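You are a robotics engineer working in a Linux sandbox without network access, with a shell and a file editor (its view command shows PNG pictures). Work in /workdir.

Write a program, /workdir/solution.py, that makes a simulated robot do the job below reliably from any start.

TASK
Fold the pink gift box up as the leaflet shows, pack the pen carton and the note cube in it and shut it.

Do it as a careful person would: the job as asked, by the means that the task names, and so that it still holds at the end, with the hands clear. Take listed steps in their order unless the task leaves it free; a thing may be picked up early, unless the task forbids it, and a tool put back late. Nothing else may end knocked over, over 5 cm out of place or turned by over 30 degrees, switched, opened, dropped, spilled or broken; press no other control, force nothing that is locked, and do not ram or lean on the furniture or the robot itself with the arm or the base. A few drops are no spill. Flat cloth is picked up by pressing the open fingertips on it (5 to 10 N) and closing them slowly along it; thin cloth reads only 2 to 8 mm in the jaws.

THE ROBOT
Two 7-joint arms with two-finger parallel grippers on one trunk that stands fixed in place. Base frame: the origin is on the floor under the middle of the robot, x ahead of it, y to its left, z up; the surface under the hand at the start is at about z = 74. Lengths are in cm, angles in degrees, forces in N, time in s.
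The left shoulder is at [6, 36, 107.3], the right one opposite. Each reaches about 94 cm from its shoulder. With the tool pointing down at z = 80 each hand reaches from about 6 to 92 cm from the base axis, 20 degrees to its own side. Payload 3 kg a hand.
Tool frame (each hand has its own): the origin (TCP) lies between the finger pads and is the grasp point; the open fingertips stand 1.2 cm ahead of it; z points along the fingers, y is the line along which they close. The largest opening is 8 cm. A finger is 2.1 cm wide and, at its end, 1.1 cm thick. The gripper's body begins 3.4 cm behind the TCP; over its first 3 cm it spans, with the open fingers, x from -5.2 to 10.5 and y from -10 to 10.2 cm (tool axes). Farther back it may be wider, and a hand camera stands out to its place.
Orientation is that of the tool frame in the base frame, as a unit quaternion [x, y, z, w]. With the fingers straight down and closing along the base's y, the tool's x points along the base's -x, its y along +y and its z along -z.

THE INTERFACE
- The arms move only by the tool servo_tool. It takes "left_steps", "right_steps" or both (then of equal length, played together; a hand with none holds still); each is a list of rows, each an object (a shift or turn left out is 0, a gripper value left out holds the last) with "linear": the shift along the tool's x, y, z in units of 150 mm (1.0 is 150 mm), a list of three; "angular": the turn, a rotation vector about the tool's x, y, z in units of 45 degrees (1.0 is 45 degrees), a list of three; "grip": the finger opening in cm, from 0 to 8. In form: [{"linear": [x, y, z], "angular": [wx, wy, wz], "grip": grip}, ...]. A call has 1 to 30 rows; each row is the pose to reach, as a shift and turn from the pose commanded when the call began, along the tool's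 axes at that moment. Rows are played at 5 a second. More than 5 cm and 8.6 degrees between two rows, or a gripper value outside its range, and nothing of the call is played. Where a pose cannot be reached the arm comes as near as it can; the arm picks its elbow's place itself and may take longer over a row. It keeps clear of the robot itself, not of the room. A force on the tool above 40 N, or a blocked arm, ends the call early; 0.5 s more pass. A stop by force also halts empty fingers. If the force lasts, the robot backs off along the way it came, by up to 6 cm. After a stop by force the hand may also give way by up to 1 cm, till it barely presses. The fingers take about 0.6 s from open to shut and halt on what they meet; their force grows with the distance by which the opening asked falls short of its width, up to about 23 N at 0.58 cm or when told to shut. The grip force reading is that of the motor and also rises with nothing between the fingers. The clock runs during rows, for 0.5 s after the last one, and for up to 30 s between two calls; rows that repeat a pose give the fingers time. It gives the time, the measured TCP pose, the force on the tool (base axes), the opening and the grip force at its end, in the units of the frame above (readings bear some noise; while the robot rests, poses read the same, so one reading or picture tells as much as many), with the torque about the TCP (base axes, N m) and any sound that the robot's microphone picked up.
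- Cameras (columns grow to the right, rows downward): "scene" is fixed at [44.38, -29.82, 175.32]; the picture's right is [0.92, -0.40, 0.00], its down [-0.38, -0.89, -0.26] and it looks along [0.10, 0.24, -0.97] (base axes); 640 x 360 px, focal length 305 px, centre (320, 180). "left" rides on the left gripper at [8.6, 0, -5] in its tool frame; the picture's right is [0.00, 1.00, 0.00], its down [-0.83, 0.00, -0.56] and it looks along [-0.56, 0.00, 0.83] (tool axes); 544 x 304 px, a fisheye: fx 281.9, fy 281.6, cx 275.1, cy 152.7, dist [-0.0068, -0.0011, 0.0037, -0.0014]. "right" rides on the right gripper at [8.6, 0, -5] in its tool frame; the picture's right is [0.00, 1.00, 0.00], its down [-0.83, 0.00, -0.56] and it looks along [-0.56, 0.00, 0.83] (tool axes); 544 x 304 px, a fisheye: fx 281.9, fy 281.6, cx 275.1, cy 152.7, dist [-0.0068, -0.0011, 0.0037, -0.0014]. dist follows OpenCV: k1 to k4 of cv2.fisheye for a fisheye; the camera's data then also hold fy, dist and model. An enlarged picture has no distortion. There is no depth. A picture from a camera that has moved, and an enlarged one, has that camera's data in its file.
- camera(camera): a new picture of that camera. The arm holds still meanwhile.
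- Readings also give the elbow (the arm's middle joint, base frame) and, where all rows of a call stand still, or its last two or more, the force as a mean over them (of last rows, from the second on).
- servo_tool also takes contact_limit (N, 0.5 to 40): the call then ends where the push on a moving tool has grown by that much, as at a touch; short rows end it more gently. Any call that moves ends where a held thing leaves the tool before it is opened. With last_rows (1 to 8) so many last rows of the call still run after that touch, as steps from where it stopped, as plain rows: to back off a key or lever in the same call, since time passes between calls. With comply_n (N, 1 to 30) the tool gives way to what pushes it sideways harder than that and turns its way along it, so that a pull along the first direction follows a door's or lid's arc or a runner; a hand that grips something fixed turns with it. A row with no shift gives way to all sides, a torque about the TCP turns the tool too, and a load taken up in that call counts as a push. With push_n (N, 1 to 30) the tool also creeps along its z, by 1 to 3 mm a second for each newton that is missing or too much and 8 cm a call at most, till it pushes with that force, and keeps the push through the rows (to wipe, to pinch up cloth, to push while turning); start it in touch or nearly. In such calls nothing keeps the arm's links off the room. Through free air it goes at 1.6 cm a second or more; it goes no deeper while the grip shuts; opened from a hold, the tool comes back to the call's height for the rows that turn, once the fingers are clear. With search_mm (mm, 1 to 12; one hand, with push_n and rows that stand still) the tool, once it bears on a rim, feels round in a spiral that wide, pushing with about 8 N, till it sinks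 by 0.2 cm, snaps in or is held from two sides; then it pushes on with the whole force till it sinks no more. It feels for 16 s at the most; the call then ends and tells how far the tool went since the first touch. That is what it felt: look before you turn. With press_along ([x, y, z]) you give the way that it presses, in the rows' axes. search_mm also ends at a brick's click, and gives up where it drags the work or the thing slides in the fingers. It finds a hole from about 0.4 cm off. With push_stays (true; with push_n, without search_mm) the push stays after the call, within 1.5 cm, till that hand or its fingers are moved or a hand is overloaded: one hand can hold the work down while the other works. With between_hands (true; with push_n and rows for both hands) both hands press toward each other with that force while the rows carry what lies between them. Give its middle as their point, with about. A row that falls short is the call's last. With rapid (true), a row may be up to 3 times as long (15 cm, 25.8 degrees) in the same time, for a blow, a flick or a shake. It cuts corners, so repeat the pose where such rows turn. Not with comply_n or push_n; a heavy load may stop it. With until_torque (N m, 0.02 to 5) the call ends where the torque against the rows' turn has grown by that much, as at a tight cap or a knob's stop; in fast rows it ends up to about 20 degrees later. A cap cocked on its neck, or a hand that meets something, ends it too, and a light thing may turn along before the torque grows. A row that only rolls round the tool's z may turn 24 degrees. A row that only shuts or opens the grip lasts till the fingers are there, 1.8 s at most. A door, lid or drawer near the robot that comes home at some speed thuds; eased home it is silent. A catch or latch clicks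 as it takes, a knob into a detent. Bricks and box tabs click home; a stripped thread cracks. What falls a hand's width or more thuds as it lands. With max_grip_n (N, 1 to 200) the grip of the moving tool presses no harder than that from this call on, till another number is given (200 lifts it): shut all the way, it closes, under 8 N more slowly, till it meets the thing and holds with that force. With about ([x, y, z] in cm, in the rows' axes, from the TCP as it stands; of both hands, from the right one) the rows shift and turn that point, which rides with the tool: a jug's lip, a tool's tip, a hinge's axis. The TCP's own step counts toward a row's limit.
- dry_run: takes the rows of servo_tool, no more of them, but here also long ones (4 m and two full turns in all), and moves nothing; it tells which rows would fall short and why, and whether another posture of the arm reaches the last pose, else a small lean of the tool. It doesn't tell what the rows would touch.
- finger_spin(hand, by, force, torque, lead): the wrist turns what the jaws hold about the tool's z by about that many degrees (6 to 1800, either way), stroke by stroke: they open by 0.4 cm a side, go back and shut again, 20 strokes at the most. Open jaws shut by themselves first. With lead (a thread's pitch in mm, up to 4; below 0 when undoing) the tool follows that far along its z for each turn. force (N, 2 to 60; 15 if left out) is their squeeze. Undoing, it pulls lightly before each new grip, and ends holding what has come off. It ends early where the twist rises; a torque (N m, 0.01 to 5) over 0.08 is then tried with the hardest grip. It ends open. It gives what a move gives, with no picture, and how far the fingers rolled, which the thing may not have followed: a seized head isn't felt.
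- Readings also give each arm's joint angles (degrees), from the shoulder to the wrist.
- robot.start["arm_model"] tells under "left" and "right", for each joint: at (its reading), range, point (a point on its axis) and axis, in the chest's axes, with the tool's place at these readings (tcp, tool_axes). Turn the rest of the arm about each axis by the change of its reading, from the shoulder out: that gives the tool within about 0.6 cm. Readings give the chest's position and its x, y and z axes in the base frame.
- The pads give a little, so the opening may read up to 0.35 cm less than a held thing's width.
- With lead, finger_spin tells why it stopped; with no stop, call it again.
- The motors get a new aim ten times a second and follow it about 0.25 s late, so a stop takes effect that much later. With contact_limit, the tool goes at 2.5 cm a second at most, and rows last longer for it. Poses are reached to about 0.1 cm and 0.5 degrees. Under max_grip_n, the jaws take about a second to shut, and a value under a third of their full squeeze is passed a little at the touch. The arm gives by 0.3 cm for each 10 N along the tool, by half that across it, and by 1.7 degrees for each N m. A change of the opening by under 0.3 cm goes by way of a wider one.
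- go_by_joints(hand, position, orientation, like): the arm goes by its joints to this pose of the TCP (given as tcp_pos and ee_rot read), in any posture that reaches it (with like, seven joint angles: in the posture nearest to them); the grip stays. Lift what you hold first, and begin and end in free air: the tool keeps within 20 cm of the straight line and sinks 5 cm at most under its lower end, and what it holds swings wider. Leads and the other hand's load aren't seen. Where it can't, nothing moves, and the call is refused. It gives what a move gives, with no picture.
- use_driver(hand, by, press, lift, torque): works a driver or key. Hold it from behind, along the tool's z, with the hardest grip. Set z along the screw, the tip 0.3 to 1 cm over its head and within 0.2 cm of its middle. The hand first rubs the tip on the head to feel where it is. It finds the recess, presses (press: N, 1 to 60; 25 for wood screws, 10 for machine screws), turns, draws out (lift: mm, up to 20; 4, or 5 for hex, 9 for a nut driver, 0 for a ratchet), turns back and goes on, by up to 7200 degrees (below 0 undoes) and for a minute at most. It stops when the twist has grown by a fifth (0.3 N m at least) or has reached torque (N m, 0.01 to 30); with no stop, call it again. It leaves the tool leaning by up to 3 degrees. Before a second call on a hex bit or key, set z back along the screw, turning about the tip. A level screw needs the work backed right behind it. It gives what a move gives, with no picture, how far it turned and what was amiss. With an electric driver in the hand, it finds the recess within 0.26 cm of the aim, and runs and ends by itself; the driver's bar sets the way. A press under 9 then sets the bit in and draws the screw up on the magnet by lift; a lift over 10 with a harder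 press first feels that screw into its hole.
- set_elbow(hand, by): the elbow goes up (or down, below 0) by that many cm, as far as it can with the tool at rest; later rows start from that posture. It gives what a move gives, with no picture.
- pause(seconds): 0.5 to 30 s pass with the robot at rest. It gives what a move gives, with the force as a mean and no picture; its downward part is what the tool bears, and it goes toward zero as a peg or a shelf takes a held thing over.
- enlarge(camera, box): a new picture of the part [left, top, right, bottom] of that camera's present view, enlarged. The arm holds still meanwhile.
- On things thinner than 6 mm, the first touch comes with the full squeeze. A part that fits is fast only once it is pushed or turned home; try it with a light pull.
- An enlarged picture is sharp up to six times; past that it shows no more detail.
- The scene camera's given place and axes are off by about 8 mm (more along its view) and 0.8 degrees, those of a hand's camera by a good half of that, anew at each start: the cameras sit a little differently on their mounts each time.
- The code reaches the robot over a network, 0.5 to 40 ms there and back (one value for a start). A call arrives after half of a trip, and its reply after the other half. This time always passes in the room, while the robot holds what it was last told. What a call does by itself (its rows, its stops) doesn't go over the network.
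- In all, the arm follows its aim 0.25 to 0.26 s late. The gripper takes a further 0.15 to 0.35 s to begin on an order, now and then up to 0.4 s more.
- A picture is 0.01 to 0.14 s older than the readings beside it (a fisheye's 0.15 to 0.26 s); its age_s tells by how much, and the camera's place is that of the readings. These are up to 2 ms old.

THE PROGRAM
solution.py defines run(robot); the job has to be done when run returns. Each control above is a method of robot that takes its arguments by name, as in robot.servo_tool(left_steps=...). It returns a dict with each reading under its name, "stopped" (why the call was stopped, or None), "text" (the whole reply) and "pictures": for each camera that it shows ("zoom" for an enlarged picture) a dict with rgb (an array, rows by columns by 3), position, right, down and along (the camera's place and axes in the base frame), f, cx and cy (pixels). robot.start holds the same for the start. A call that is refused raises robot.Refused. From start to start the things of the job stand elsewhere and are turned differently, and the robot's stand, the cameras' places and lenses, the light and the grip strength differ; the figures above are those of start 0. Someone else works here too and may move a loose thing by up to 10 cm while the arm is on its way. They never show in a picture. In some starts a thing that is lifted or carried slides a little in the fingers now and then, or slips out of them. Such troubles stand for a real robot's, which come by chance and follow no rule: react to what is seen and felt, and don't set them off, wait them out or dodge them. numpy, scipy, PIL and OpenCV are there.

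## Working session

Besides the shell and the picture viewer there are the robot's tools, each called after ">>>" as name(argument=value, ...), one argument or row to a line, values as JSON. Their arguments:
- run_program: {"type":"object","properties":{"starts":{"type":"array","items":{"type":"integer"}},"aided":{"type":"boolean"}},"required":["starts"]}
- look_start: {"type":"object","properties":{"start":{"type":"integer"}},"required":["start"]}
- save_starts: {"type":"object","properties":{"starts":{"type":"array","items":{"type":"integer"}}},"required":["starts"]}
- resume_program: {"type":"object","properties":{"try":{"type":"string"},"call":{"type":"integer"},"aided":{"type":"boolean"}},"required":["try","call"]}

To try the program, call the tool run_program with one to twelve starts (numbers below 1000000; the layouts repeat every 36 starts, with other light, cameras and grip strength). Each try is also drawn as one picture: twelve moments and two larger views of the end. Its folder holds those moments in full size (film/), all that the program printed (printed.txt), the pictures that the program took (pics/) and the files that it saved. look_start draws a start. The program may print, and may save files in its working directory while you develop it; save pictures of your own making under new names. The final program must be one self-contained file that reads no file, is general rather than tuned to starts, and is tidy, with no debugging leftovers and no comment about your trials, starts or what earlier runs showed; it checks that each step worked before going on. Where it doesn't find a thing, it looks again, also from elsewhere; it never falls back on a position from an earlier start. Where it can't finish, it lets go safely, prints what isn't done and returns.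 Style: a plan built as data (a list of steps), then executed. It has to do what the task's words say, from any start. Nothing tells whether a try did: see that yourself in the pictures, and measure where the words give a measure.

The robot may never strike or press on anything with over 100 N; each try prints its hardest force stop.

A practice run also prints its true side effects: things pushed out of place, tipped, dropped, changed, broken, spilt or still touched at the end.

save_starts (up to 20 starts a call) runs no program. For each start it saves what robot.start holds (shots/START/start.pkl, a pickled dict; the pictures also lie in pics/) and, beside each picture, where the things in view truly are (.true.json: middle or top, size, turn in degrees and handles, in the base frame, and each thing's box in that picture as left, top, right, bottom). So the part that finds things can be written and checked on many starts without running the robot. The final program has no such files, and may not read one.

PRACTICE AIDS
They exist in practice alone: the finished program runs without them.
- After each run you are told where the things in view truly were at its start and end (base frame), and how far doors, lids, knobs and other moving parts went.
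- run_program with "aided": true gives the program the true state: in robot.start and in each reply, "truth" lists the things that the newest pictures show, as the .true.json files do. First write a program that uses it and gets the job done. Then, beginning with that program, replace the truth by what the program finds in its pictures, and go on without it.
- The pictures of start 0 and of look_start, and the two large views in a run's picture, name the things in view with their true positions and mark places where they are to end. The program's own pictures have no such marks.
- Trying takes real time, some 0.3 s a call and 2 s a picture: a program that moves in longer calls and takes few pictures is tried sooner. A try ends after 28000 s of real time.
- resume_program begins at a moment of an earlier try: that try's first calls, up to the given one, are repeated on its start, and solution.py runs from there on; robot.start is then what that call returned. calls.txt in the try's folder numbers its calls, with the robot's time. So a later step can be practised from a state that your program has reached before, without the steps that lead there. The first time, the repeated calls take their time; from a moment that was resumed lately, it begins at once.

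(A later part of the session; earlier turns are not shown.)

```bash
cd /workdir; cat src/a_model.py src/z_plan.py; cat dev/tail.py; cat dev/inj.py; cat dev/s.sh
```

```text
"""Fold the flat gift box, pack the pen carton and the note cube, and shut the lid.

Lengths are in cm and angles in degrees. The box frame has its origin on the table under the
middle of the box floor, u toward the right side wall, v toward the lid and z up. A hand and
the side of the box that it works on share a sign: LEFT is -1 and RIGHT is +1.
"""
import re
from collections import namedtuple
from contextlib import suppress
from itertools import product

import cv2
import numpy as np
from scipy import ndimage
from scipy.optimize import least_squares
from scipy.spatial.transform import Rotation

LEFT, RIGHT = -1, 1
SIDES = (LEFT, RIGHT)
NAME = {LEFT: "left", RIGHT: "right"}
TABLE = 74.0
SQUARE = -90.0
OVERHEAD = (0, 0, 200)


class Failed(Exception):
    """A step did not have the result that the next one needs."""


class Blocked(Failed):
    """A hand ran into something."""


class OutOfReach(Failed):
    """An arm could not follow its path to the end."""


def require(condition, complaint):
    if not condition:
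        raise Failed(complaint)


def cos_sin(angle):
    return np.cos(np.radians(angle)), np.sin(np.radians(angle))


def about(axis, angle):
    return Rotation.from_euler(axis, angle, degrees=True)


def wrapped(angle, period=360.0):
    return (angle + period / 2) % period - period / 2


def sweep(start, end, step):
    """Values from start to end, both included, at most step apart."""
    return np.linspace(start, end, int(np.ceil(abs(end - start) / step)) + 1)


class Place(namedtuple("Place", "x y yaw")):
    """Where a thing lies on the table."""

    def point(self, local):
        """Base coordinates of points given in the thing's own frame."""
        c, s = cos_sin(self.yaw)
        return np.asarray(local, float) @ np.array([[c, s, 0], [-s, c, 0], [0, 0, 1]]) + (self.x, self.y, TABLE)

    def local(self, point):
        c, s = cos_sin(self.yaw)
        return (np.asarray(point, float) - (self.x, self.y, TABLE)) @ np.array([[c, -s, 0], [s, c, 0], [0, 0, 1]])

    def distance(self, other):
        return np.hypot(self.x - other.x, self.y - other.y)

    def same_as(self, other):
        return self.distance(other) < 0.6 and abs(wrapped(self.yaw - other.yaw)) < 2


# ---------------------------------------------------------------- the shapes of the things

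CARD = 0.3
HALF_DEPTH, HALF_WIDTH, WALL, LID = 5.9, 9.83, 5.5, 11.45


def dense(corners, step=0.7):
    """A closed outline with points at most step apart."""
    corners = np.asarray(corners, float)
    return np.vstack([np.linspace(a, b, int(np.ceil(np.linalg.norm(b - a) / step)), endpoint=False)
                      for a, b in zip(corners, np.roll(corners, -1, 0))])


def mirrored(half):
    return half + [(-u, v) for u, v in reversed(half)]


def blank_panels():
    """Each panel's parent, a point on its crease, the crease's axis and its outline when flat."""
    panels = {
        "floor": (None, (0, 0), (1, 0), mirrored([(9.83, -5.9), (9.83, 5.9)])),
        "front": ("floor", (0, -5.9), (-1, 0), mirrored([(9.49, -5.9), (9.49, -11.4), (1.1, -11.4), (0.6, -10.5)])),
        "back": ("floor", (0, 5.9), (1, 0), mirrored([(9.49, 5.9), (9.49, 11.4)])),
        "lid": ("back", (0, 11.4), (1, 0), mirrored([(8.7, 11.4), (8.7, 22.85)])),
        "flap": ("lid", (0, 22.85), (1, 0), mirrored([(8.2, 22.85), (8.2, 26.0), (7.7, 27.2), (6.5, 27.72)])),
    }
    ear = [(9.49, 6.15), (14.9, 6.15), (14.85, 9.7), (12.4, 11.05), (9.49, 11.2)]
    sided = {
        "front ear": ("front", 9.49, [(u, -v) for u, v in ear]),
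        "back ear": ("back", 9.49, ear),
        "wing": ("lid", 8.7, [(8.7, 11.6), (10.2, 12.3), (11.8, 13.9), (13.25, 16.5), (13.25, 20.6), (8.7, 22.35)]),
        "outer": ("floor", 9.83, [(9.83, -5.9), (15.33, -5.9), (15.33, 5.9), (9.83, 5.9)]),
        "rim": ("outer", 15.33, [(15.33, -5.9), (16.0, -5.6), (16.0, 5.6), (15.33, 5.9)]),
        "inner": ("rim", 16.0, [(16.0, -5.6), (21.45, -5.3), (21.45, 5.3), (16.0, 5.6)]),
    }
    for side in SIDES:
        for name, (parent, crease, outline) in sided.items():
            parent = (parent, side) if parent in sided else parent
            panels[name, side] = (parent, (side * crease, 0), (0, -side), [(side * u, v) for u, v in outline])
    return {name: (parent, np.array([*point, 0.0]), np.array([*axis, 0.0]), np.pad(dense(outline), ((0, 0), (0, 1))))
            for name, (parent, point, axis, outline) in panels.items()}


PANELS = blank_panels()


def box_faces(place, folds, eye):
    """The outline of each panel's face that is turned to the eye, for these crease angles."""
    frames, faces = {None: (np.eye(3), np.array([0, 0, CARD / 2]))}, []
    eye = place.local(eye)
    for name, (parent, point, axis, outline) in PANELS.items():
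        turn, shift = frames[parent]
        fold = cv2.Rodrigues(axis * np.radians(folds.get(name, 0.0)))[0]
        turn, shift = frames[name] = turn @ fold, shift + turn @ (point - fold @ point)
        facing = np.clip((eye - shift) @ turn[:, 2], -1, 1) * CARD / 2
        faces.append(place.point(outline @ turn.T + shift + facing * turn[:, 2]))
    return faces


def block_faces(size, foot=0.0):
    """The six outlines of a block that stands on the table, from this height up."""
    x, y = size[0] / 2, size[1] / 2
    low, high = (np.array([(-x, -y, z), (x, -y, z), (x, y, z), (-x, y, z)]) for z in (foot, size[2]))
    sides = [[low[k - 1], low[k], high[k], high[k - 1]] for k in range(4)]
    return [dense(face, 0.4) for face in (low, high, *sides)]


Item = namedtuple("Item", "name size colour colour_from period hand")
Item.__doc__ = "A thing to pack: its colour shows from a height up, and it looks the same after a turn by period."
PEN = Item("pen carton", (15.0, 4.2, 1.7), "blue", 0.0, 180, LEFT)
CUBE = Item("note cube", (5.1, 5.1, 2.4), "yellow", 1.8, 90, RIGHT)
ITEMS = (PEN, CUBE)


# ---------------------------------------------------------------- the plan

PLAN = [
    ("look over the table", survey),
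    ("set the pen carton aside", set_aside, PEN),
    ("set the note cube aside", set_aside, CUBE),
    ("slide the flat box to the table's edge", slide_to_edge),
    ("lift the front wall", break_front_crease),
    ("carry the box onto the table", carry_blank_in),
    ("bend the back crease", break_back_crease),
    ("stand the front wall up", set_front_wall),
    ("stand the back wall up", set_back_wall),
    ("hold the box with the right hand", hold_box, RIGHT, 7, 12, 2.4),
    ("fold the left ears in", fold_ears, LEFT),
    ("raise the left side", raise_side, LEFT, 73),
    ("fold the left inner wall over", fold_inner_wall, LEFT, 73),
    ("hold the back wall upright", steady_lid, RIGHT),
    ("lock the left side", lock_side, LEFT),
    ("let go of the back wall", leave_lid, RIGHT),
    ("look at the box", measure_afresh),
    ("hold the box with the left hand", hold_box, LEFT, 7, 12, 2.4),
    ("fold the right ears in", fold_ears, RIGHT),
    ("press the right ears home", press_ears_home, RIGHT),
    ("raise the right side", raise_side, RIGHT, 85),
    ("fold the right inner wall over", fold_inner_wall, RIGHT, 85),
    ("lock the right side", lock_side, RIGHT),
    ("fold the right wing", fold_wing, RIGHT),
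    ("let go of the box", release_box),
    ("hold the box with the right hand", hold_box, RIGHT, 1.6, 7, 3.2),
    ("fold the left wing", fold_wing, LEFT),
    ("fold the tuck flap", fold_flap),
    ("let go of the box", release_box),
    ("pack the pen carton", pack, PEN),
    ("pack the note cube", pack, CUBE),
    ("shut the lid", shut_lid),
]


def let_go_safely(job):
    """Set down what is carried, open the jaws and draw both hands back."""
    arms = job.arms
    for side in SIDES:
        with suppress(Failed, job.robot.Refused):
            if arms.holds(side) and arms.gap(side) > 3:
                arms.move(side, arms.shifted(side, (0, 0, TABLE - arms.aim[side].tip[2])), speed=1, contact_limit=5)
            arms.grip(side, arms.gap(side) + 2)
        with suppress(Failed, job.robot.Refused):
            back = arms.aim[side].turn.apply([0, 0, -7])
            arms.move(side, arms.shifted(side, back), arms.shifted(side, back + (0, 0, 12)), speed=2)


def run(robot):
    job = Job(robot)
    for number, (title, step, *details) in enumerate(PLAN):
        try:
            step(job, *details)
            require(job.anchor is None or job.anchor.holds(), "the front wall has slipped from the fingers")
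        except (Failed, robot.Refused, ValueError, IndexError) as trouble:
            let_go_safely(job)
            print(f"Could not {title}: {trouble}.")
            print("Not done:", "; ".join(entry[0] for entry in PLAN[number:]))
            return
    print("The box is folded, packed and shut.")

# ======== DEV TAIL
import pickle,traceback,time as _t
np.set_printoptions(precision=2,suppress=True,linewidth=220,formatter={'float_kind':lambda x:'%g'%(round(x,2)+0)})
def log(*a): print(*a,file=open('log.txt','a'))
class Spy:
    def __init__(s,r,n0=0): s.r=r; s.start=r.start; s.Refused=r.Refused; s.n=n0; s.T={}; s.seen=[]; s.job=None; s.note(r.start); s.verbose=True; s.t=0
    def note(s,r):
        t=r.get('truth')
        if t:
            if isinstance(t,dict): t=t.get('things',[])
            s.seen=[]
            for x in t:
                n=x['name'].replace('pink gift box ','').replace('pink gift box','box'); s.T[n]=x; s.seen.append(n)
    def __getattr__(s,name):
        f=getattr(s.r,name)
        def call(**k):
            try: r=f(**k)
            except s.Refused as e: log('! REFUSED',name,str(e)[:150]); raise
            s.n+=1; s.note(r); s.t=r.get('time_s',s.t)
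            if name in('servo_tool','go_by_joints','set_elbow'):
                msg=[l[:150] for l in r['text'].split('\n') if not l.startswith(('time_s','left_','right_','chest','left joints','right joints','stops so far'))]
                msg=['TOUCH' if 'as much as was asked' in m else m for m in msg]
                B=s.job.box or ROOM; o=[]
                for h in ('left','right'):
                    if h+'_steps' in k or k.get('hand')==h:
                        R=Rotation.from_quat(r[h+'_ee_rot']); F=about('z',-B.yaw).apply(r[h+'_contact_force'])
                        q=B.local(np.array(r[h+'_tcp_pos'])+R.apply(TIP)); o.append(f"{h[0]}({q[0]:.1f},{q[1]:.1f},{q[2]:.{2 if abs(q[2])<.7 else 1}f})"+(f" F{F.round()}" if np.linalg.norm(F)>2.5 else '')+f" g{r[h+'_finger_gap']}"+(f" J{np.round(r[h+'_joint angles']).astype(int)}" if msg and msg!=['TOUCH'] else ''))
                    elif np.linalg.norm(r[h+'_contact_force'])>4: o.append(f"[{h[0]}F{about('z',-B.yaw).apply(r[h+'_contact_force']).round()}]")
                print(s.n,*[f"{h[0]} {np.round(r[h+'_joint angles']).astype(int).tolist()} {r[h+'_gripper_force']}" for h in ('left','right')],name,file=open('jlog.txt','a'))
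                log('!' if msg and msg!=['TOUCH'] else ' ',f'#{s.n}',*o,*msg,s.angles())
            return r
        return call
    def angles(s,full=False):
        A={''.join(w[0] for w in n.split()):round(s.T[n]['now']) for n in sorted(s.seen) if 'now' in s.T[n]}
        old=s.__dict__.setdefault('old',{}); d={k:v for k,v in A.items() if abs(v-old.get(k,0))>(-1 if full and v else 1)}; old.update(d)
        b=s.T.get('box'); bb=b and (b['centre'][0],b['centre'][1],b['yaw'],b['tilt']); out=''
        if bb and (full or np.abs(np.subtract(bb,s.__dict__.get('ob',(0,0,0,0)))).max()>.25): s.ob=bb; out='box%s '%(bb,)
        return out+' '.join(f'{k}={v}' for k,v in d.items())
def _wrap(name,show):
    f=globals()[name]
    def g(*a,**k):
        r=f(*a,**k); log('   ',name,show(a,r)); return r
    globals()[name]=g
def _err(p,n,per=360):
    t=SPY.T.get(n)
    return np.array(p).round(1) if not t else f"{np.array(p).round(1)} err {np.array([p.x-t['centre'][0],p.y-t['centre'][1],wrapped(p.yaw-t['yaw'],per)]).round(1)}"
_wrap('fit_box',lambda a,r:f"{_err(r[0],'box')} share {r[2]:.2f} { {k:round(r[1][k]) for k in a[2]} }")
_wrap('calibrate',lambda a,r:f"{_err(r[0],'box')} share {r[1]:.2f} {a[2][LEFT]} {a[2][RIGHT]}")
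_wrap('fit_item',lambda a,r:f"{_err(r[0],a[0].name,a[0].period)} share {r[1]:.2f}")
_wrap('search_item',lambda a,r:f"{a[0].name} {_err(r[1],a[0].name,a[0].period)} score {r[0]:.2f}")
_wrap('packed',lambda a,r:r)
_wrap('lid_stands_open',lambda a,r:r)
_wrap('press_lid_home',lambda a,r:r)
_wrap('pen_in_fingers',lambda a,r:r if r is None else a[0].box.local(r))
_wrap('search_box',lambda a,r:_err(r,'box'))
def dev(robot,first=0,last=None,state=None,n0=0,plan=None,peek=True):
    global SPY
    SPY=Spy(robot,n0); job=SPY.job=Job(SPY)
    if state:
        import base64,zlib
        S=pickle.loads(zlib.decompress(base64.b64decode(state)))
        for k in ('box','edge_place','flat_place','work_place'): S[k]=Place(*S[k])
        S['items']={it:Place(*S['items'][it.name]) for it in ITEMS}
        job.arms.aim={s:Way(p,Rotation.from_quat(q)) for s,(p,q) in S.pop('aim').items()}
        A=S.pop('anchor'); job.__dict__.update(S)
        if A:
            job.anchor=Anchor(job,*A[:4])
            if len(A)>4: job.anchor.frame=Place(*A[4])
    for number,(title,step,*d) in list(enumerate(plan or PLAN))[first:last]:
        if job.table is not None:
            S={k:v for k,v in job.__dict__.items() if k not in('robot','arms')}
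            for k in ('box','edge_place','flat_place','work_place'): S[k]=tuple(S[k])
            S['items']={it.name:tuple(p) for it,p in job.items.items()}; S['aim']={s:(w.tip,w.turn.as_quat()) for s,w in job.arms.aim.items()}
            S['anchor']=job.anchor and (job.anchor.side,job.anchor.u,job.anchor.lean,job.anchor.out,tuple(job.anchor.frame))
            pickle.dump(S,open(f'state_{number}_{SPY.n}.pkl','wb'))
        n=SPY.n
        if peek and number>4: SPY.camera(camera='scene')
        log(f'== {number} {title} after call {n} t={SPY.t}',SPY.angles(True))
        try: step(job,*d)
        except Exception as e:
            log('FAILED',number,title,repr(e),traceback.format_exc()[-700:] if not isinstance(e,Failed) else ''); print('FAILED',title,e); break
        if step is survey: log('   places',np.array([job.edge_place,job.flat_place,job.work_place])[:,:2].round(1).tolist())
    else:
        if peek: SPY.camera(camera='scene')
        log('== END',SPY.n,SPY.t,SPY.angles(True))
    return job
_af=at_front; _N=[0,0]
def at_front(job,v,z): return _af(job,v,z+(1.2 if _N[0]==1 and _N[1] and z>7 else 0))
_b=bring_lid_down
def bring_lid_down(job): _b(job); _N[0]+=1
_wrap('bend_flap_under',lambda a,r:r)
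def run(robot):
    _N[1]=int(abs(robot.start['left_tcp_pos'][0])*100)%3==0; log('! INJECT',_N[1])
    dev(robot,peek=False)
#!/bin/bash
# s.sh N: short summary of the last N tries: warnings, bad fits, state at some steps, failure context
cd /workdir; for d in $(ls -d runs/* | tail -${1:-1}); do echo "$d"; python3 - $d <<'P'
import sys,re
L=open(sys.argv[1]+'/log.txt').read().split('\n'); step=''
fail=[i for i,l in enumerate(L) if l.startswith('FAILED')]
lo=max([i for i,l in enumerate(L) if l.startswith('== ')]) if fail else 10**9
for i,l in enumerate(L):
    if i>=lo: print(l[:330 if l[:1] in '!F' else 170]); continue
    if l.startswith('== '):
        step=l.split()[1]
        if step in('0','4','END'): print(l[:200])
        if step=='29': print('  ',re.findall(r'(?:llw|rlw|tf|\bl)=-?\d+',l))
    elif 'places' in l: print(l)
    elif l.startswith('!') and 'click' not in l: print(step,l[:300])
    elif 'err' in l and 'search' not in l:
        e=[float(x) for x in re.search(r'err \[([^\]]*)',l).group(1).split()]; sh=float(re.search(r'share ([\d.]+)',l).group(1))
        if (max(abs(e[0]),abs(e[1]))>.45 or abs(e[2])>1.6 or sh<.5) and step not in('31',) and "'outer'" not in l: print(step,l[:130])
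    elif l.startswith('  #'):
        F=[abs(float(x)) for m in re.findall(r'F\[([^\]]*)',l) for x in m.split()]
        if F and max(F)>27: print(step,l[:170])
    elif 'packed False' in l or 'pen_in_fingers None' in l: print(step,l)
P
done
```

```bash
cd /workdir; sed -n 1,260p src/e_fold.py
```

```text
# ---------------------------------------------------------------- helpers for folding

def stand_by(job, *sides):
    """Bring hands that are clear of the box to their waiting places beside it."""
    job.arms.settle({side: [job.at(side * 27, -5, 24, FACING, 8)] for side in sides})
    for side in sides:
        job.arms.ease(side)


def measure(job, sides, doubts=(), otherwise=()):
    """Update the box's place, and the creases in doubt, from these hands' pictures. Tells whether it had stayed put.

    otherwise lists crease angles that the box may have in place of the expected ones.
    """
    before, views = job.box, [job.look(side) for side in sides]

    def best_fit(*places):
        fits = [fit_box(place, {**job.folds, **folds}, dict(doubts), views)
                for place in places for folds in ({}, *otherwise)]
        return max(fits, key=lambda fit: fit[2])

    fit = best_fit(before)
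    if fit[2] < 0.55 and not job.anchor:
        fit = best_fit(before, search_box(before, job.folds, views + [job.look("scene")]))
    require(fit[2] > 0.3, "the box is not where and as it should be")
    job.box, job.folds, _ = fit
    return job.box.same_as(before)


def confirm(job, side, expected, doubts, least, complaint, otherwise=()):
    """Check that creases are bent by at least these angles. Before giving up, look again from higher up."""
    for rise in (0, 4, 4):
        if rise:
            job.arms.stage(side, job.arms.shifted(side, (0, 0, rise)))
        job.folds.update(expected)
        with suppress(Failed):
            measure(job, [side], doubts, otherwise)
            if all(job.folds[name] / angle >= 1 for name, angle in least.items()):
                return
    raise Failed(complaint)


def press(job, side, u, v, turn, opening):
    """Pin the card to the table with both fingertips."""
    arms = job.arms
    touching = CARD + corner_drop(turn, opening)
    arms.stage(side, job.at(u, v, 4, turn, opening), job.at(u, v, touching + 1))
    depth = 0.65
    for _ in range(6):
        arms.move(side, job.at(u, v, touching - depth), STILL, speed=0.4)
        lacking = 16.5 - arms.force(side)[2]
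        if abs(lacking) < 4.5:
            return
        depth = min(1.4, depth + 0.022 * lacking)
    raise Failed("the fingertips found nothing to press on")


class Anchor:
    """A hand that holds the box by its front wall, with the fingertips this far from the middle and from the crease."""

    def __init__(self, job, side, u, lean, out=2.4):
        self.job, self.side, self.u, self.lean, self.out = job, side, u, lean, out
        self.frame = job.box

    def way(self, angle, tilt=0.0, lift=0.0, out=None, grip=None):
        """The hand on the wall at this angle, with the floor tilted up about its back crease."""
        (c, s), (wall_c, wall_s), out = cos_sin(tilt), cos_sin(tilt + angle), out or self.out
        return self.job.at(self.side * self.u, HALF_DEPTH * (1 - 2 * c) - out * wall_c,
                           CARD / 2 + lift + 2 * HALF_DEPTH * s + out * wall_s,
                           along_wall(self.side, tilt + angle, self.lean), grip, self.frame)

    def take(self, angle):
        """Straddle the wall and grip it, after a last look with the other hand from close by."""
        arms = self.job.arms
        for _ in range(4):
            self.frame = self.job.box
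            arms.stage(self.side, self.way(angle, out=7.8, grip=4))
            if not measure(self.job, [-self.side]):
                continue
            self.frame = self.job.box
            arms.move(self.side, self.way(angle), speed=1.5, contact_limit=15)
            arms.grip(self.side, 0)
            if self.holds():
                self.job.anchor = self
                return
            self.let_go(angle)
        raise Failed("the front wall cannot be gripped")

    def holds(self):
        return 0.12 < self.job.arms.gap(self.side) < 0.5

    def bend(self, start, end, lift=-0.3):
        """Turn the wall about its crease; a lift below zero presses the box on the table."""
        self.job.arms.move(self.side, *(self.way(angle, lift=lift) for angle in sweep(start, end, 6)), STILL)

    def carry(self, angle, place):
        self.job.arms.move(self.side, self.way(angle, lift=0.1))
        self.job.box = self.frame = place
        self.job.arms.move(self.side, self.way(angle, lift=0.1), STILL, speed=1.2)

    def set_down(self, path):
        """Follow a path that ends with the floor on the table. A wall that has crept in the fingers is gripped anew."""
        arms = self.job.arms
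        if not arms.move(self.side, *path, STILL, contact_limit=18):
            arms.grip(self.side, 1.5)
            arms.stage(self.side, path[-1])
            arms.grip(self.side, 0)

    def let_go(self, angle, opening=4):
        self.job.arms.move(self.side, self.way(angle))
        self.job.arms.grip(self.side, opening)
        self.job.arms.move(self.side, self.way(angle, out=8), speed=2)
        self.job.anchor = None


# ---------------------------------------------------------------- front and back wall

PINNING_FLAP = along_wall(RIGHT, 90, 12)


def under_front_wall(job, angle, pitch):
    """Fingertips that push the front wall from outside while it stands at this angle.

    They draw back a little as the wall rises, so that its edge slides down them and cannot wedge.
    """
    (c, s), (pitch_c, pitch_s) = cos_sin(angle), cos_sin(pitch)
    along, outward, depth = np.array([-c, s]), np.array([-s, -c]), np.interp(angle, (0, 35, 50), (1.75, 1.15, 1.3))
    edge = (-HALF_DEPTH, CARD / 2) + WALL * along + CARD / 2 * outward
    inward = np.array([pitch_c, -pitch_s]) if angle < pitch else -along
    tip = edge + depth * inward - 1.05 * np.array([pitch_s, pitch_c])
    return job.at(0, *tip, from_front(pitch))


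def swing_front_wall_up(job, side, pitch):
    arms, below = job.arms, under_front_wall(job, 0, pitch)
    below = below._replace(tip=below.tip - (0, 0, 0.8))
    arms.stage(side, below._replace(tip=below.tip - 4 * below.turn.apply([0, 0, 1])), below, speed=2)
    rising = [under_front_wall(job, angle, np.interp(angle, (0, 30, 100), (pitch, 45, 35)))
              for angle in sweep(0, 100, 5)]
    if arms.move(side, *rising[:9], speed=0.3, contact_limit=13):
        arms.move(side, *rising[9:], STILL, STILL, *rising[:9:-2], speed=2)
    arms.move(side, job.at(0, -13, 4, from_front(48)), speed=2)


def lift_front_wall(job):
    """Pin the floor and lift the overhanging front wall. Near the robot's body the lifting hand has to be steeper."""
    arms, side = job.arms, LEFT if job.box.y > 9 else RIGHT
    pitch = np.interp(job.box.x, (35.5, 37.3, 40.5), (62, 57, 45))
    pinning = upright(0, 1) * about("y", -20)
    arms.settle({-side: [job.at(-side * 26, 10, 14, upright(-side, 0), 6)],
                 side: [job.at(side * 9, 3, 14, upright(0, 1), 3), job.at(0, -7, 11),
                        job.at(0, -14, 4, from_front(pitch))]})
    arms.move(-side, job.at(-side * 12, 10, 12, upright(0, 1)), job.at(0, 2, 6, pinning))
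    with suppress(Blocked):
        press(job, -side, 0, 0.5, pinning, 6)
        if measure(job, [side]):
            swing_front_wall_up(job, side, pitch)
    arms.move(-side, arms.shifted(-side, (0, 0, 1.5)), job.at(-side * 12, 5, 10, upright(0, 1)),
              job.at(-side * 25, 6, 18, upright(-side, 0), 8))
    arms.settle({side: [arms.shifted(side, (-1, 0, 6)), job.at(side * 3, -6, 14, upright(0, 1)),
                        job.at(side * 10, 3, 16), job.at(side * 20, 4, 18, upright(side, 0), 8)], -side: []})


def break_front_crease(job):
    """Lift the front wall till it stays up far enough to be gripped."""
    for _ in range(3):
        lift_front_wall(job)
        job.folds["front"] = 48
        measure(job, SIDES, {"front": 10}, [{"front": 5}, {"front": 25}])
        if job.folds["front"] > 37:
            return
        slide_to_edge(job)
    raise Failed("the front wall does not come up")


def carry_blank_in(job):
    """Take the raised front wall and carry the blank onto the table."""
    arms, anchor = job.arms, Anchor(job, RIGHT, 7.5, 11)
    angle = max(job.folds["front"], np.interp(job.box.x, (36, 39), (58, 50)))
    arms.ease(RIGHT)
    arms.swing(RIGHT, job.at(2, 45, 19, along_wall(RIGHT, 52, anchor.lean), frame=ROOM), WRIST_OVER)
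    arms.move(RIGHT, job.at(8, -9, 12, along_wall(RIGHT, angle, anchor.lean), 4))
    anchor.take(angle)
    anchor.bend(angle, 62, lift=0.1)
    anchor.carry(62, job.flat_place)
    job.folds["front"] = 62


def break_back_crease(job):
    """Pin the back wall and swing the floor up by the front wall, so that the lid no longer lies flat."""
    arms, anchor = job.arms, job.anchor
    pinning = about("y", -16) * upright(0, 1) * about("y", -15)
    arms.move(LEFT, job.at(-14, 8, 11, upright(-1, 1), 0), job.at(-8, 9, 6, pinning))
    press(job, LEFT, -8, 9, pinning, 0)

    def swing(start, end):
        return [anchor.way(62 - 0.18 * tilt, tilt, lift=0.15) for tilt in sweep(start, end, 5)]

    with suppress(OutOfReach):
        arms.move(RIGHT, *swing(0, 60), *[STILL] * 3)
    arms.move(RIGHT, *swing(50, 25))
    arms.move(LEFT, arms.shifted(LEFT, (0, 0, 2)), speed=1)
    arms.move(LEFT, job.at(-10, 8, 16, upright(-1, 1), 8), job.at(-18, 0, 20, upright(-1, 0)))
    anchor.set_down(swing(25, 0))
    arms.stage(RIGHT)
    confirm(job, LEFT, {"back": 21}, {"back": 8}, {"back": 13}, "the back wall has not come up")


def on_front_edge(job, angle, above=0.0):
    """Shut fingertips that push the front wall's upper edge from outside while it stands at this angle."""
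    c, s = cos_sin(angle)
    return job.at(-7.5, -HALF_DEPTH - WALL * c - 0.45, WALL * s - 0.15 * c + above, upright(-1, 0), 0)


def set_front_wall(job):
    """Press the front wall far over and hold it, so that it springs back to about upright."""
    arms, anchor = job.arms, job.anchor
    anchor.bend(62, 120, lift=0.15)
    job.folds["front"] = 120
    measure(job, [LEFT])
    arms.stage(LEFT, on_front_edge(job, 120, 5), on_front_edge(job, 120, 1))
    arms.move(LEFT, on_front_edge(job, 120), STILL, speed=0.4)
    anchor.let_go(120, opening=2.5)
    arms.move(RIGHT, job.at(18.5, 0, 10, PINNING_FLAP, 7), speed=2)
    arms.move(LEFT, *(on_front_edge(job, angle) for angle in sweep(120, 143, 4)), STILL)
    press(job, RIGHT, 18.5, 1, PINNING_FLAP, 7)
    arms.wait(14)
    arms.move(LEFT, *(on_front_edge(job, angle) for angle in sweep(143, 84, 6)), on_front_edge(job, 84, 5))
    job.folds["front"] = 82


def behind_flap(job, angle, gap=0.0):
    """Fingertips behind the far edge of the blank while back wall and lid stand at this angle."""
    c, s = cos_sin(angle)
    length = np.interp(angle, (80, 100), (21.85, 20.25))
    height = 20.25 * s + np.interp(angle, (45, 55), (-1.05, 0.15))
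    way = job.at(-3, HALF_DEPTH + length * c + 1.2 + gap, height, FACING, 0)
    return way._replace(turn=reaching(LEFT, way.tip) * way.turn)


def push_back_wall_over(job):
    """Push lid and back wall far over and hold them, while the other hand pins the blank."""
    arms, resting = job.arms, job.folds["back"] - 3
    start = behind_flap(job, resting, gap=1.2)
    arms.move(LEFT, job.at(-10, 10, max(18, start.tip[2] - TABLE + 6), upright(-1, -1)),
              start._replace(tip=start.tip + (0, 0, 9)))
    arms.stage(LEFT, start)
    arms.move(LEFT, *(behind_flap(job, angle) for angle in (*sweep(resting, 130, 5), *sweep(133, 148, 3))))
    arms.wait(12)
    arms.move(LEFT, *(behind_flap(job, angle) for angle in sweep(145, 70, 5)), job.at(-3, 17, 25), job.at(-27, 14, 25))
    arms.move(RIGHT, arms.shifted(RIGHT, (0, 0, 3)), job.at(24, -4, 16, upright(1, 0)))
    stand_by(job, LEFT, RIGHT)


def set_back_wall(job):
    """Bend the back wall over till it is seen to stay nearly upright."""
    for _ in range(3):
        push_back_wall_over(job)
```

```bash
cd /workdir; ls -d runs/* | tail -30
```

```text
runs/096_start50
runs/096_start55
runs/096_start57
runs/096_start63
runs/097_start112
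runs/097_start113
runs/097_start114
runs/097_start115
runs/097_start116
runs/097_start117
runs/097_start118
runs/097_start119
runs/097_start120
runs/097_start121
runs/097_start122
runs/097_start123
runs/098_start112
runs/098_start113
runs/098_start119
runs/098_start121
runs/098_start76
runs/099_start76
runs/099_start77
runs/099_start78
runs/099_start79
runs/099_start80
runs/099_start81
runs/099_start82
runs/099_start83
runs/099_start84
Run 075-077: 'meet other arm' = posture: elbow wandered/flipped shoulder (17), wrist near singular J6~5, J5=65 (18). set_elbow works while gripping but can't unflip.
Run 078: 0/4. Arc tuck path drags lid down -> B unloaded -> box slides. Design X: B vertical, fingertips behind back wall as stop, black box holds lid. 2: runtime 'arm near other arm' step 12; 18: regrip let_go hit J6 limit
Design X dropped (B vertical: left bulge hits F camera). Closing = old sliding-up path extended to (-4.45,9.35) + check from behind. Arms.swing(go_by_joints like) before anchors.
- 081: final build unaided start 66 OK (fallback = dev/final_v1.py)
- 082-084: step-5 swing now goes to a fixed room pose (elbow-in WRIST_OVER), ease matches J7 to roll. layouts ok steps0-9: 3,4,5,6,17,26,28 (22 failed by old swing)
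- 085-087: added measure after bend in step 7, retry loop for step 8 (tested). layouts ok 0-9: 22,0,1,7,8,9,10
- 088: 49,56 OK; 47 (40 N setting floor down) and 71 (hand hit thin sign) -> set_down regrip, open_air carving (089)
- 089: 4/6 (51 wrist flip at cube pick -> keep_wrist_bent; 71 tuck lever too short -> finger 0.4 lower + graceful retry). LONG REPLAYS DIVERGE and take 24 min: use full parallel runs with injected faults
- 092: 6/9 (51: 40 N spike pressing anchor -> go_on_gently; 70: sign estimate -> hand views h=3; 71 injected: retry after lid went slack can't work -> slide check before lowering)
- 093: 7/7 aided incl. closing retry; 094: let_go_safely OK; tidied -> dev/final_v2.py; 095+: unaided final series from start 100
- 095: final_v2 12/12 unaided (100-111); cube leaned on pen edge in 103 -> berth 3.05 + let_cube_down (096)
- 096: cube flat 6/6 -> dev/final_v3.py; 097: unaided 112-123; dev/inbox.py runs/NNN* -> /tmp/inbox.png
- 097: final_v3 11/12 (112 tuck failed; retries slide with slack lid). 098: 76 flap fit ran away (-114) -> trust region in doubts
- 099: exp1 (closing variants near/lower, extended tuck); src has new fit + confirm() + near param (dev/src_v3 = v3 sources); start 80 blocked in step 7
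```

```bash
cd /workdir; grep -n "== 7" -A22 runs/099_start80/log.txt | cut -c1-330; echo; grep -n "== 29" -A45 runs/099_start78/log.txt | cut -c1-220
```

```text
89:== 7 stand the front wall up after call 81 t=159.3 box(46.2, 0.1, -90.0, 0) bw=21 fw=62 low=1
90-  #82 r(7.6,-4.7,2.4) g0.3 box(46.1, -0.1, -90.0, 1) fw=119
91-    fit_box [46 -0.2 -89.9] err [0 -0.2 0.1] share 0.62 {}
92-  #84 l(-7.6,-3.7,5.9) g0.0 
93-  #85 l(-7.5,-3.6,4.9) F[-1 -1 3] g0.0 box(46.0, -0.1, -90.0, 0) 
94-  #86 r(7.4,-4.7,2.3) g0.3 
95-  #87 r(7.4,-4.7,2.2) g2.48 
96-  #88 [lF[-1 -1 4]] r(7.4,-1.9,7.1) g2.48 
97-  #89 r(18.6,0.1,9.9) g7.03 
98-  #90 l(-7.4,-1.9,3.8) F[-3 -2 10] g0.0 fw=140 lfe=-5 rfe=-5
99-  #91 [lF[0 0 7]] r(18.6,1.0,1.4) g7.03 lfe=-8 rfe=-8
100-! #92 [lF[0 -2 4]] r(18.5,1.0,0.55) g7.03 J[-30  35  37 143 -50  11 -38] stopped in row 4 (right hand): the force on the tool passed its limit at 40 N (the readings are from after the stop); the commanded pose is now the me box(46.3, -0.1, -90.0, 0) 
101-  #93 [lF[-1 -1 4]] r(18.5,1.0,0.54) g7.02 TOUCH fw=138 lfe=-6 rfe=-6
102-FAILED 7 stand the front wall up Blocked('the hand was blocked') 

302:== 29 pack the pen carton after call 277 t=592.8 box(55.1, 4.5, -90.0, 0) lbe=90 lfe=90 liw=97 llw=95 low=90 lwt=82 rbe=90 rfe=90 riw=98 rlw=94 row=90 rwt=81
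303-  #278 l(-38.5,1.4,13.0) g8.0 
304-    search_item pen carton [57 43 0] err [0.5 0.1 0] score 0.82
305-    fit_item [57 43 -0.2] err [0.5 0.1 -0.2] share 0.89
306-  #280 l(-38.5,0.6,0.8) g8.0 
307-  #281 l(-38.5,0.6,0.8) g4.04 
308-  #282 l(-38.5,0.6,4.5) g4.04 
309-  #283 l(-21.2,-8.1,8.0) g4.04 
310-    fit_box [55.2 4.5 -89.8] err [0.1 0 0.2] share 0.88 {}
311-  #285 l(-0.9,-2.3,8.0) g4.04 
312-  #286 l(-1.0,-2.3,8.0) g4.04 
313-    pen_in_fingers [-2.28 -2.23 8.16]
314-  #288 l(1.2,-2.3,8.0) g4.04 
315-  #289 l(1.2,-2.3,5.9) g4.01 TOUCH 
316-    pen_in_fingers [-0.19 -2.13 5.86]
317-  #291 l(1.5,-2.3,5.9) g4.01 
318-  #292 l(1.5,-2.3,5.9) g4.7 
319-  #293 l(1.4,-2.3,10.9) g4.7 
320-  #294 l(-0.0,-2.4,13.8) g8.0 
321-  #296 l(-27.2,-9.1,21.9) g8.0 
322-  #297 l(-27.0,-5.1,24.0) g8.0 r(27.0,-5.0,24.0) g7.97 
323-    fit_box [55.2 4.6 -90.2] err [0.1 0.1 -0.2] share 0.86 {'back': 83, 'lid': -31}
324-    fit_item [52.8 4.8 -86.8] err [-0.2 -3 4.2] share 0.39
325-    packed True
326-== 30 pack the note cube after call 299 t=625.7 box(55.1, 4.5, -90.0, 0) lbe=90 lfe=90 liw=97 llw=95 low=90 lwt=82 rbe=90 rfe=90 riw=98 rlw=94 row=90 rwt=81
327-  #300 r(39.1,-9.6,12.8) g7.97 
328-  #301 r(39.1,-9.6,12.8) g7.97 
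329-    search_item note cube [48.5 -34 0] err [0.6 0.3 0] score 0.77
330-    fit_item [48.1 -34.3 0.3] err [0.2 0 0.3] share 0.79
331-  #303 r(39.0,-8.0,1.4) g7.97 
332-  #304 r(39.0,-8.0,1.4) g5.02 
333-  #305 r(39.0,-8.0,4.5) g5.02 
334-  #306 r(21.2,-8.0,8.0) g5.02 
335-    fit_box [55.2 4.7 -90.8] err [0.1 0.2 -0.8] share 0.91 {}
336-  #308 r(0.1,2.0,7.9) g5.02 
337-  #309 r(-0.1,2.0,8.0) g5.02 
338-  #310 r(-0.0,2.2,4.0) g5.02 TOUCH 
339-  #311 r(-0.0,2.3,4.4) g5.02 
340-  #312 r(-0.0,2.3,3.7) g5.02 TOUCH 
341-  #313 r(0.0,2.7,4.2) g5.02 
342-  #314 r(-0.2,2.7,3.7) g5.02 TOUCH box(55.4, 4.6, -90.0, 0) 
343-  #315 r(-0.2,2.7,3.7) g6.5 
344-  #316 r(-0.1,2.7,8.6) g6.5 
345-  #317 r(0.1,-0.1,14.1) g7.99 
346-  #319 r(26.8,-8.8,22.0) g7.99 
347-  #320 l(-27.0,-5.0,24.0) g8.0 r(26.9,-5.1,24.1) g7.99 
```

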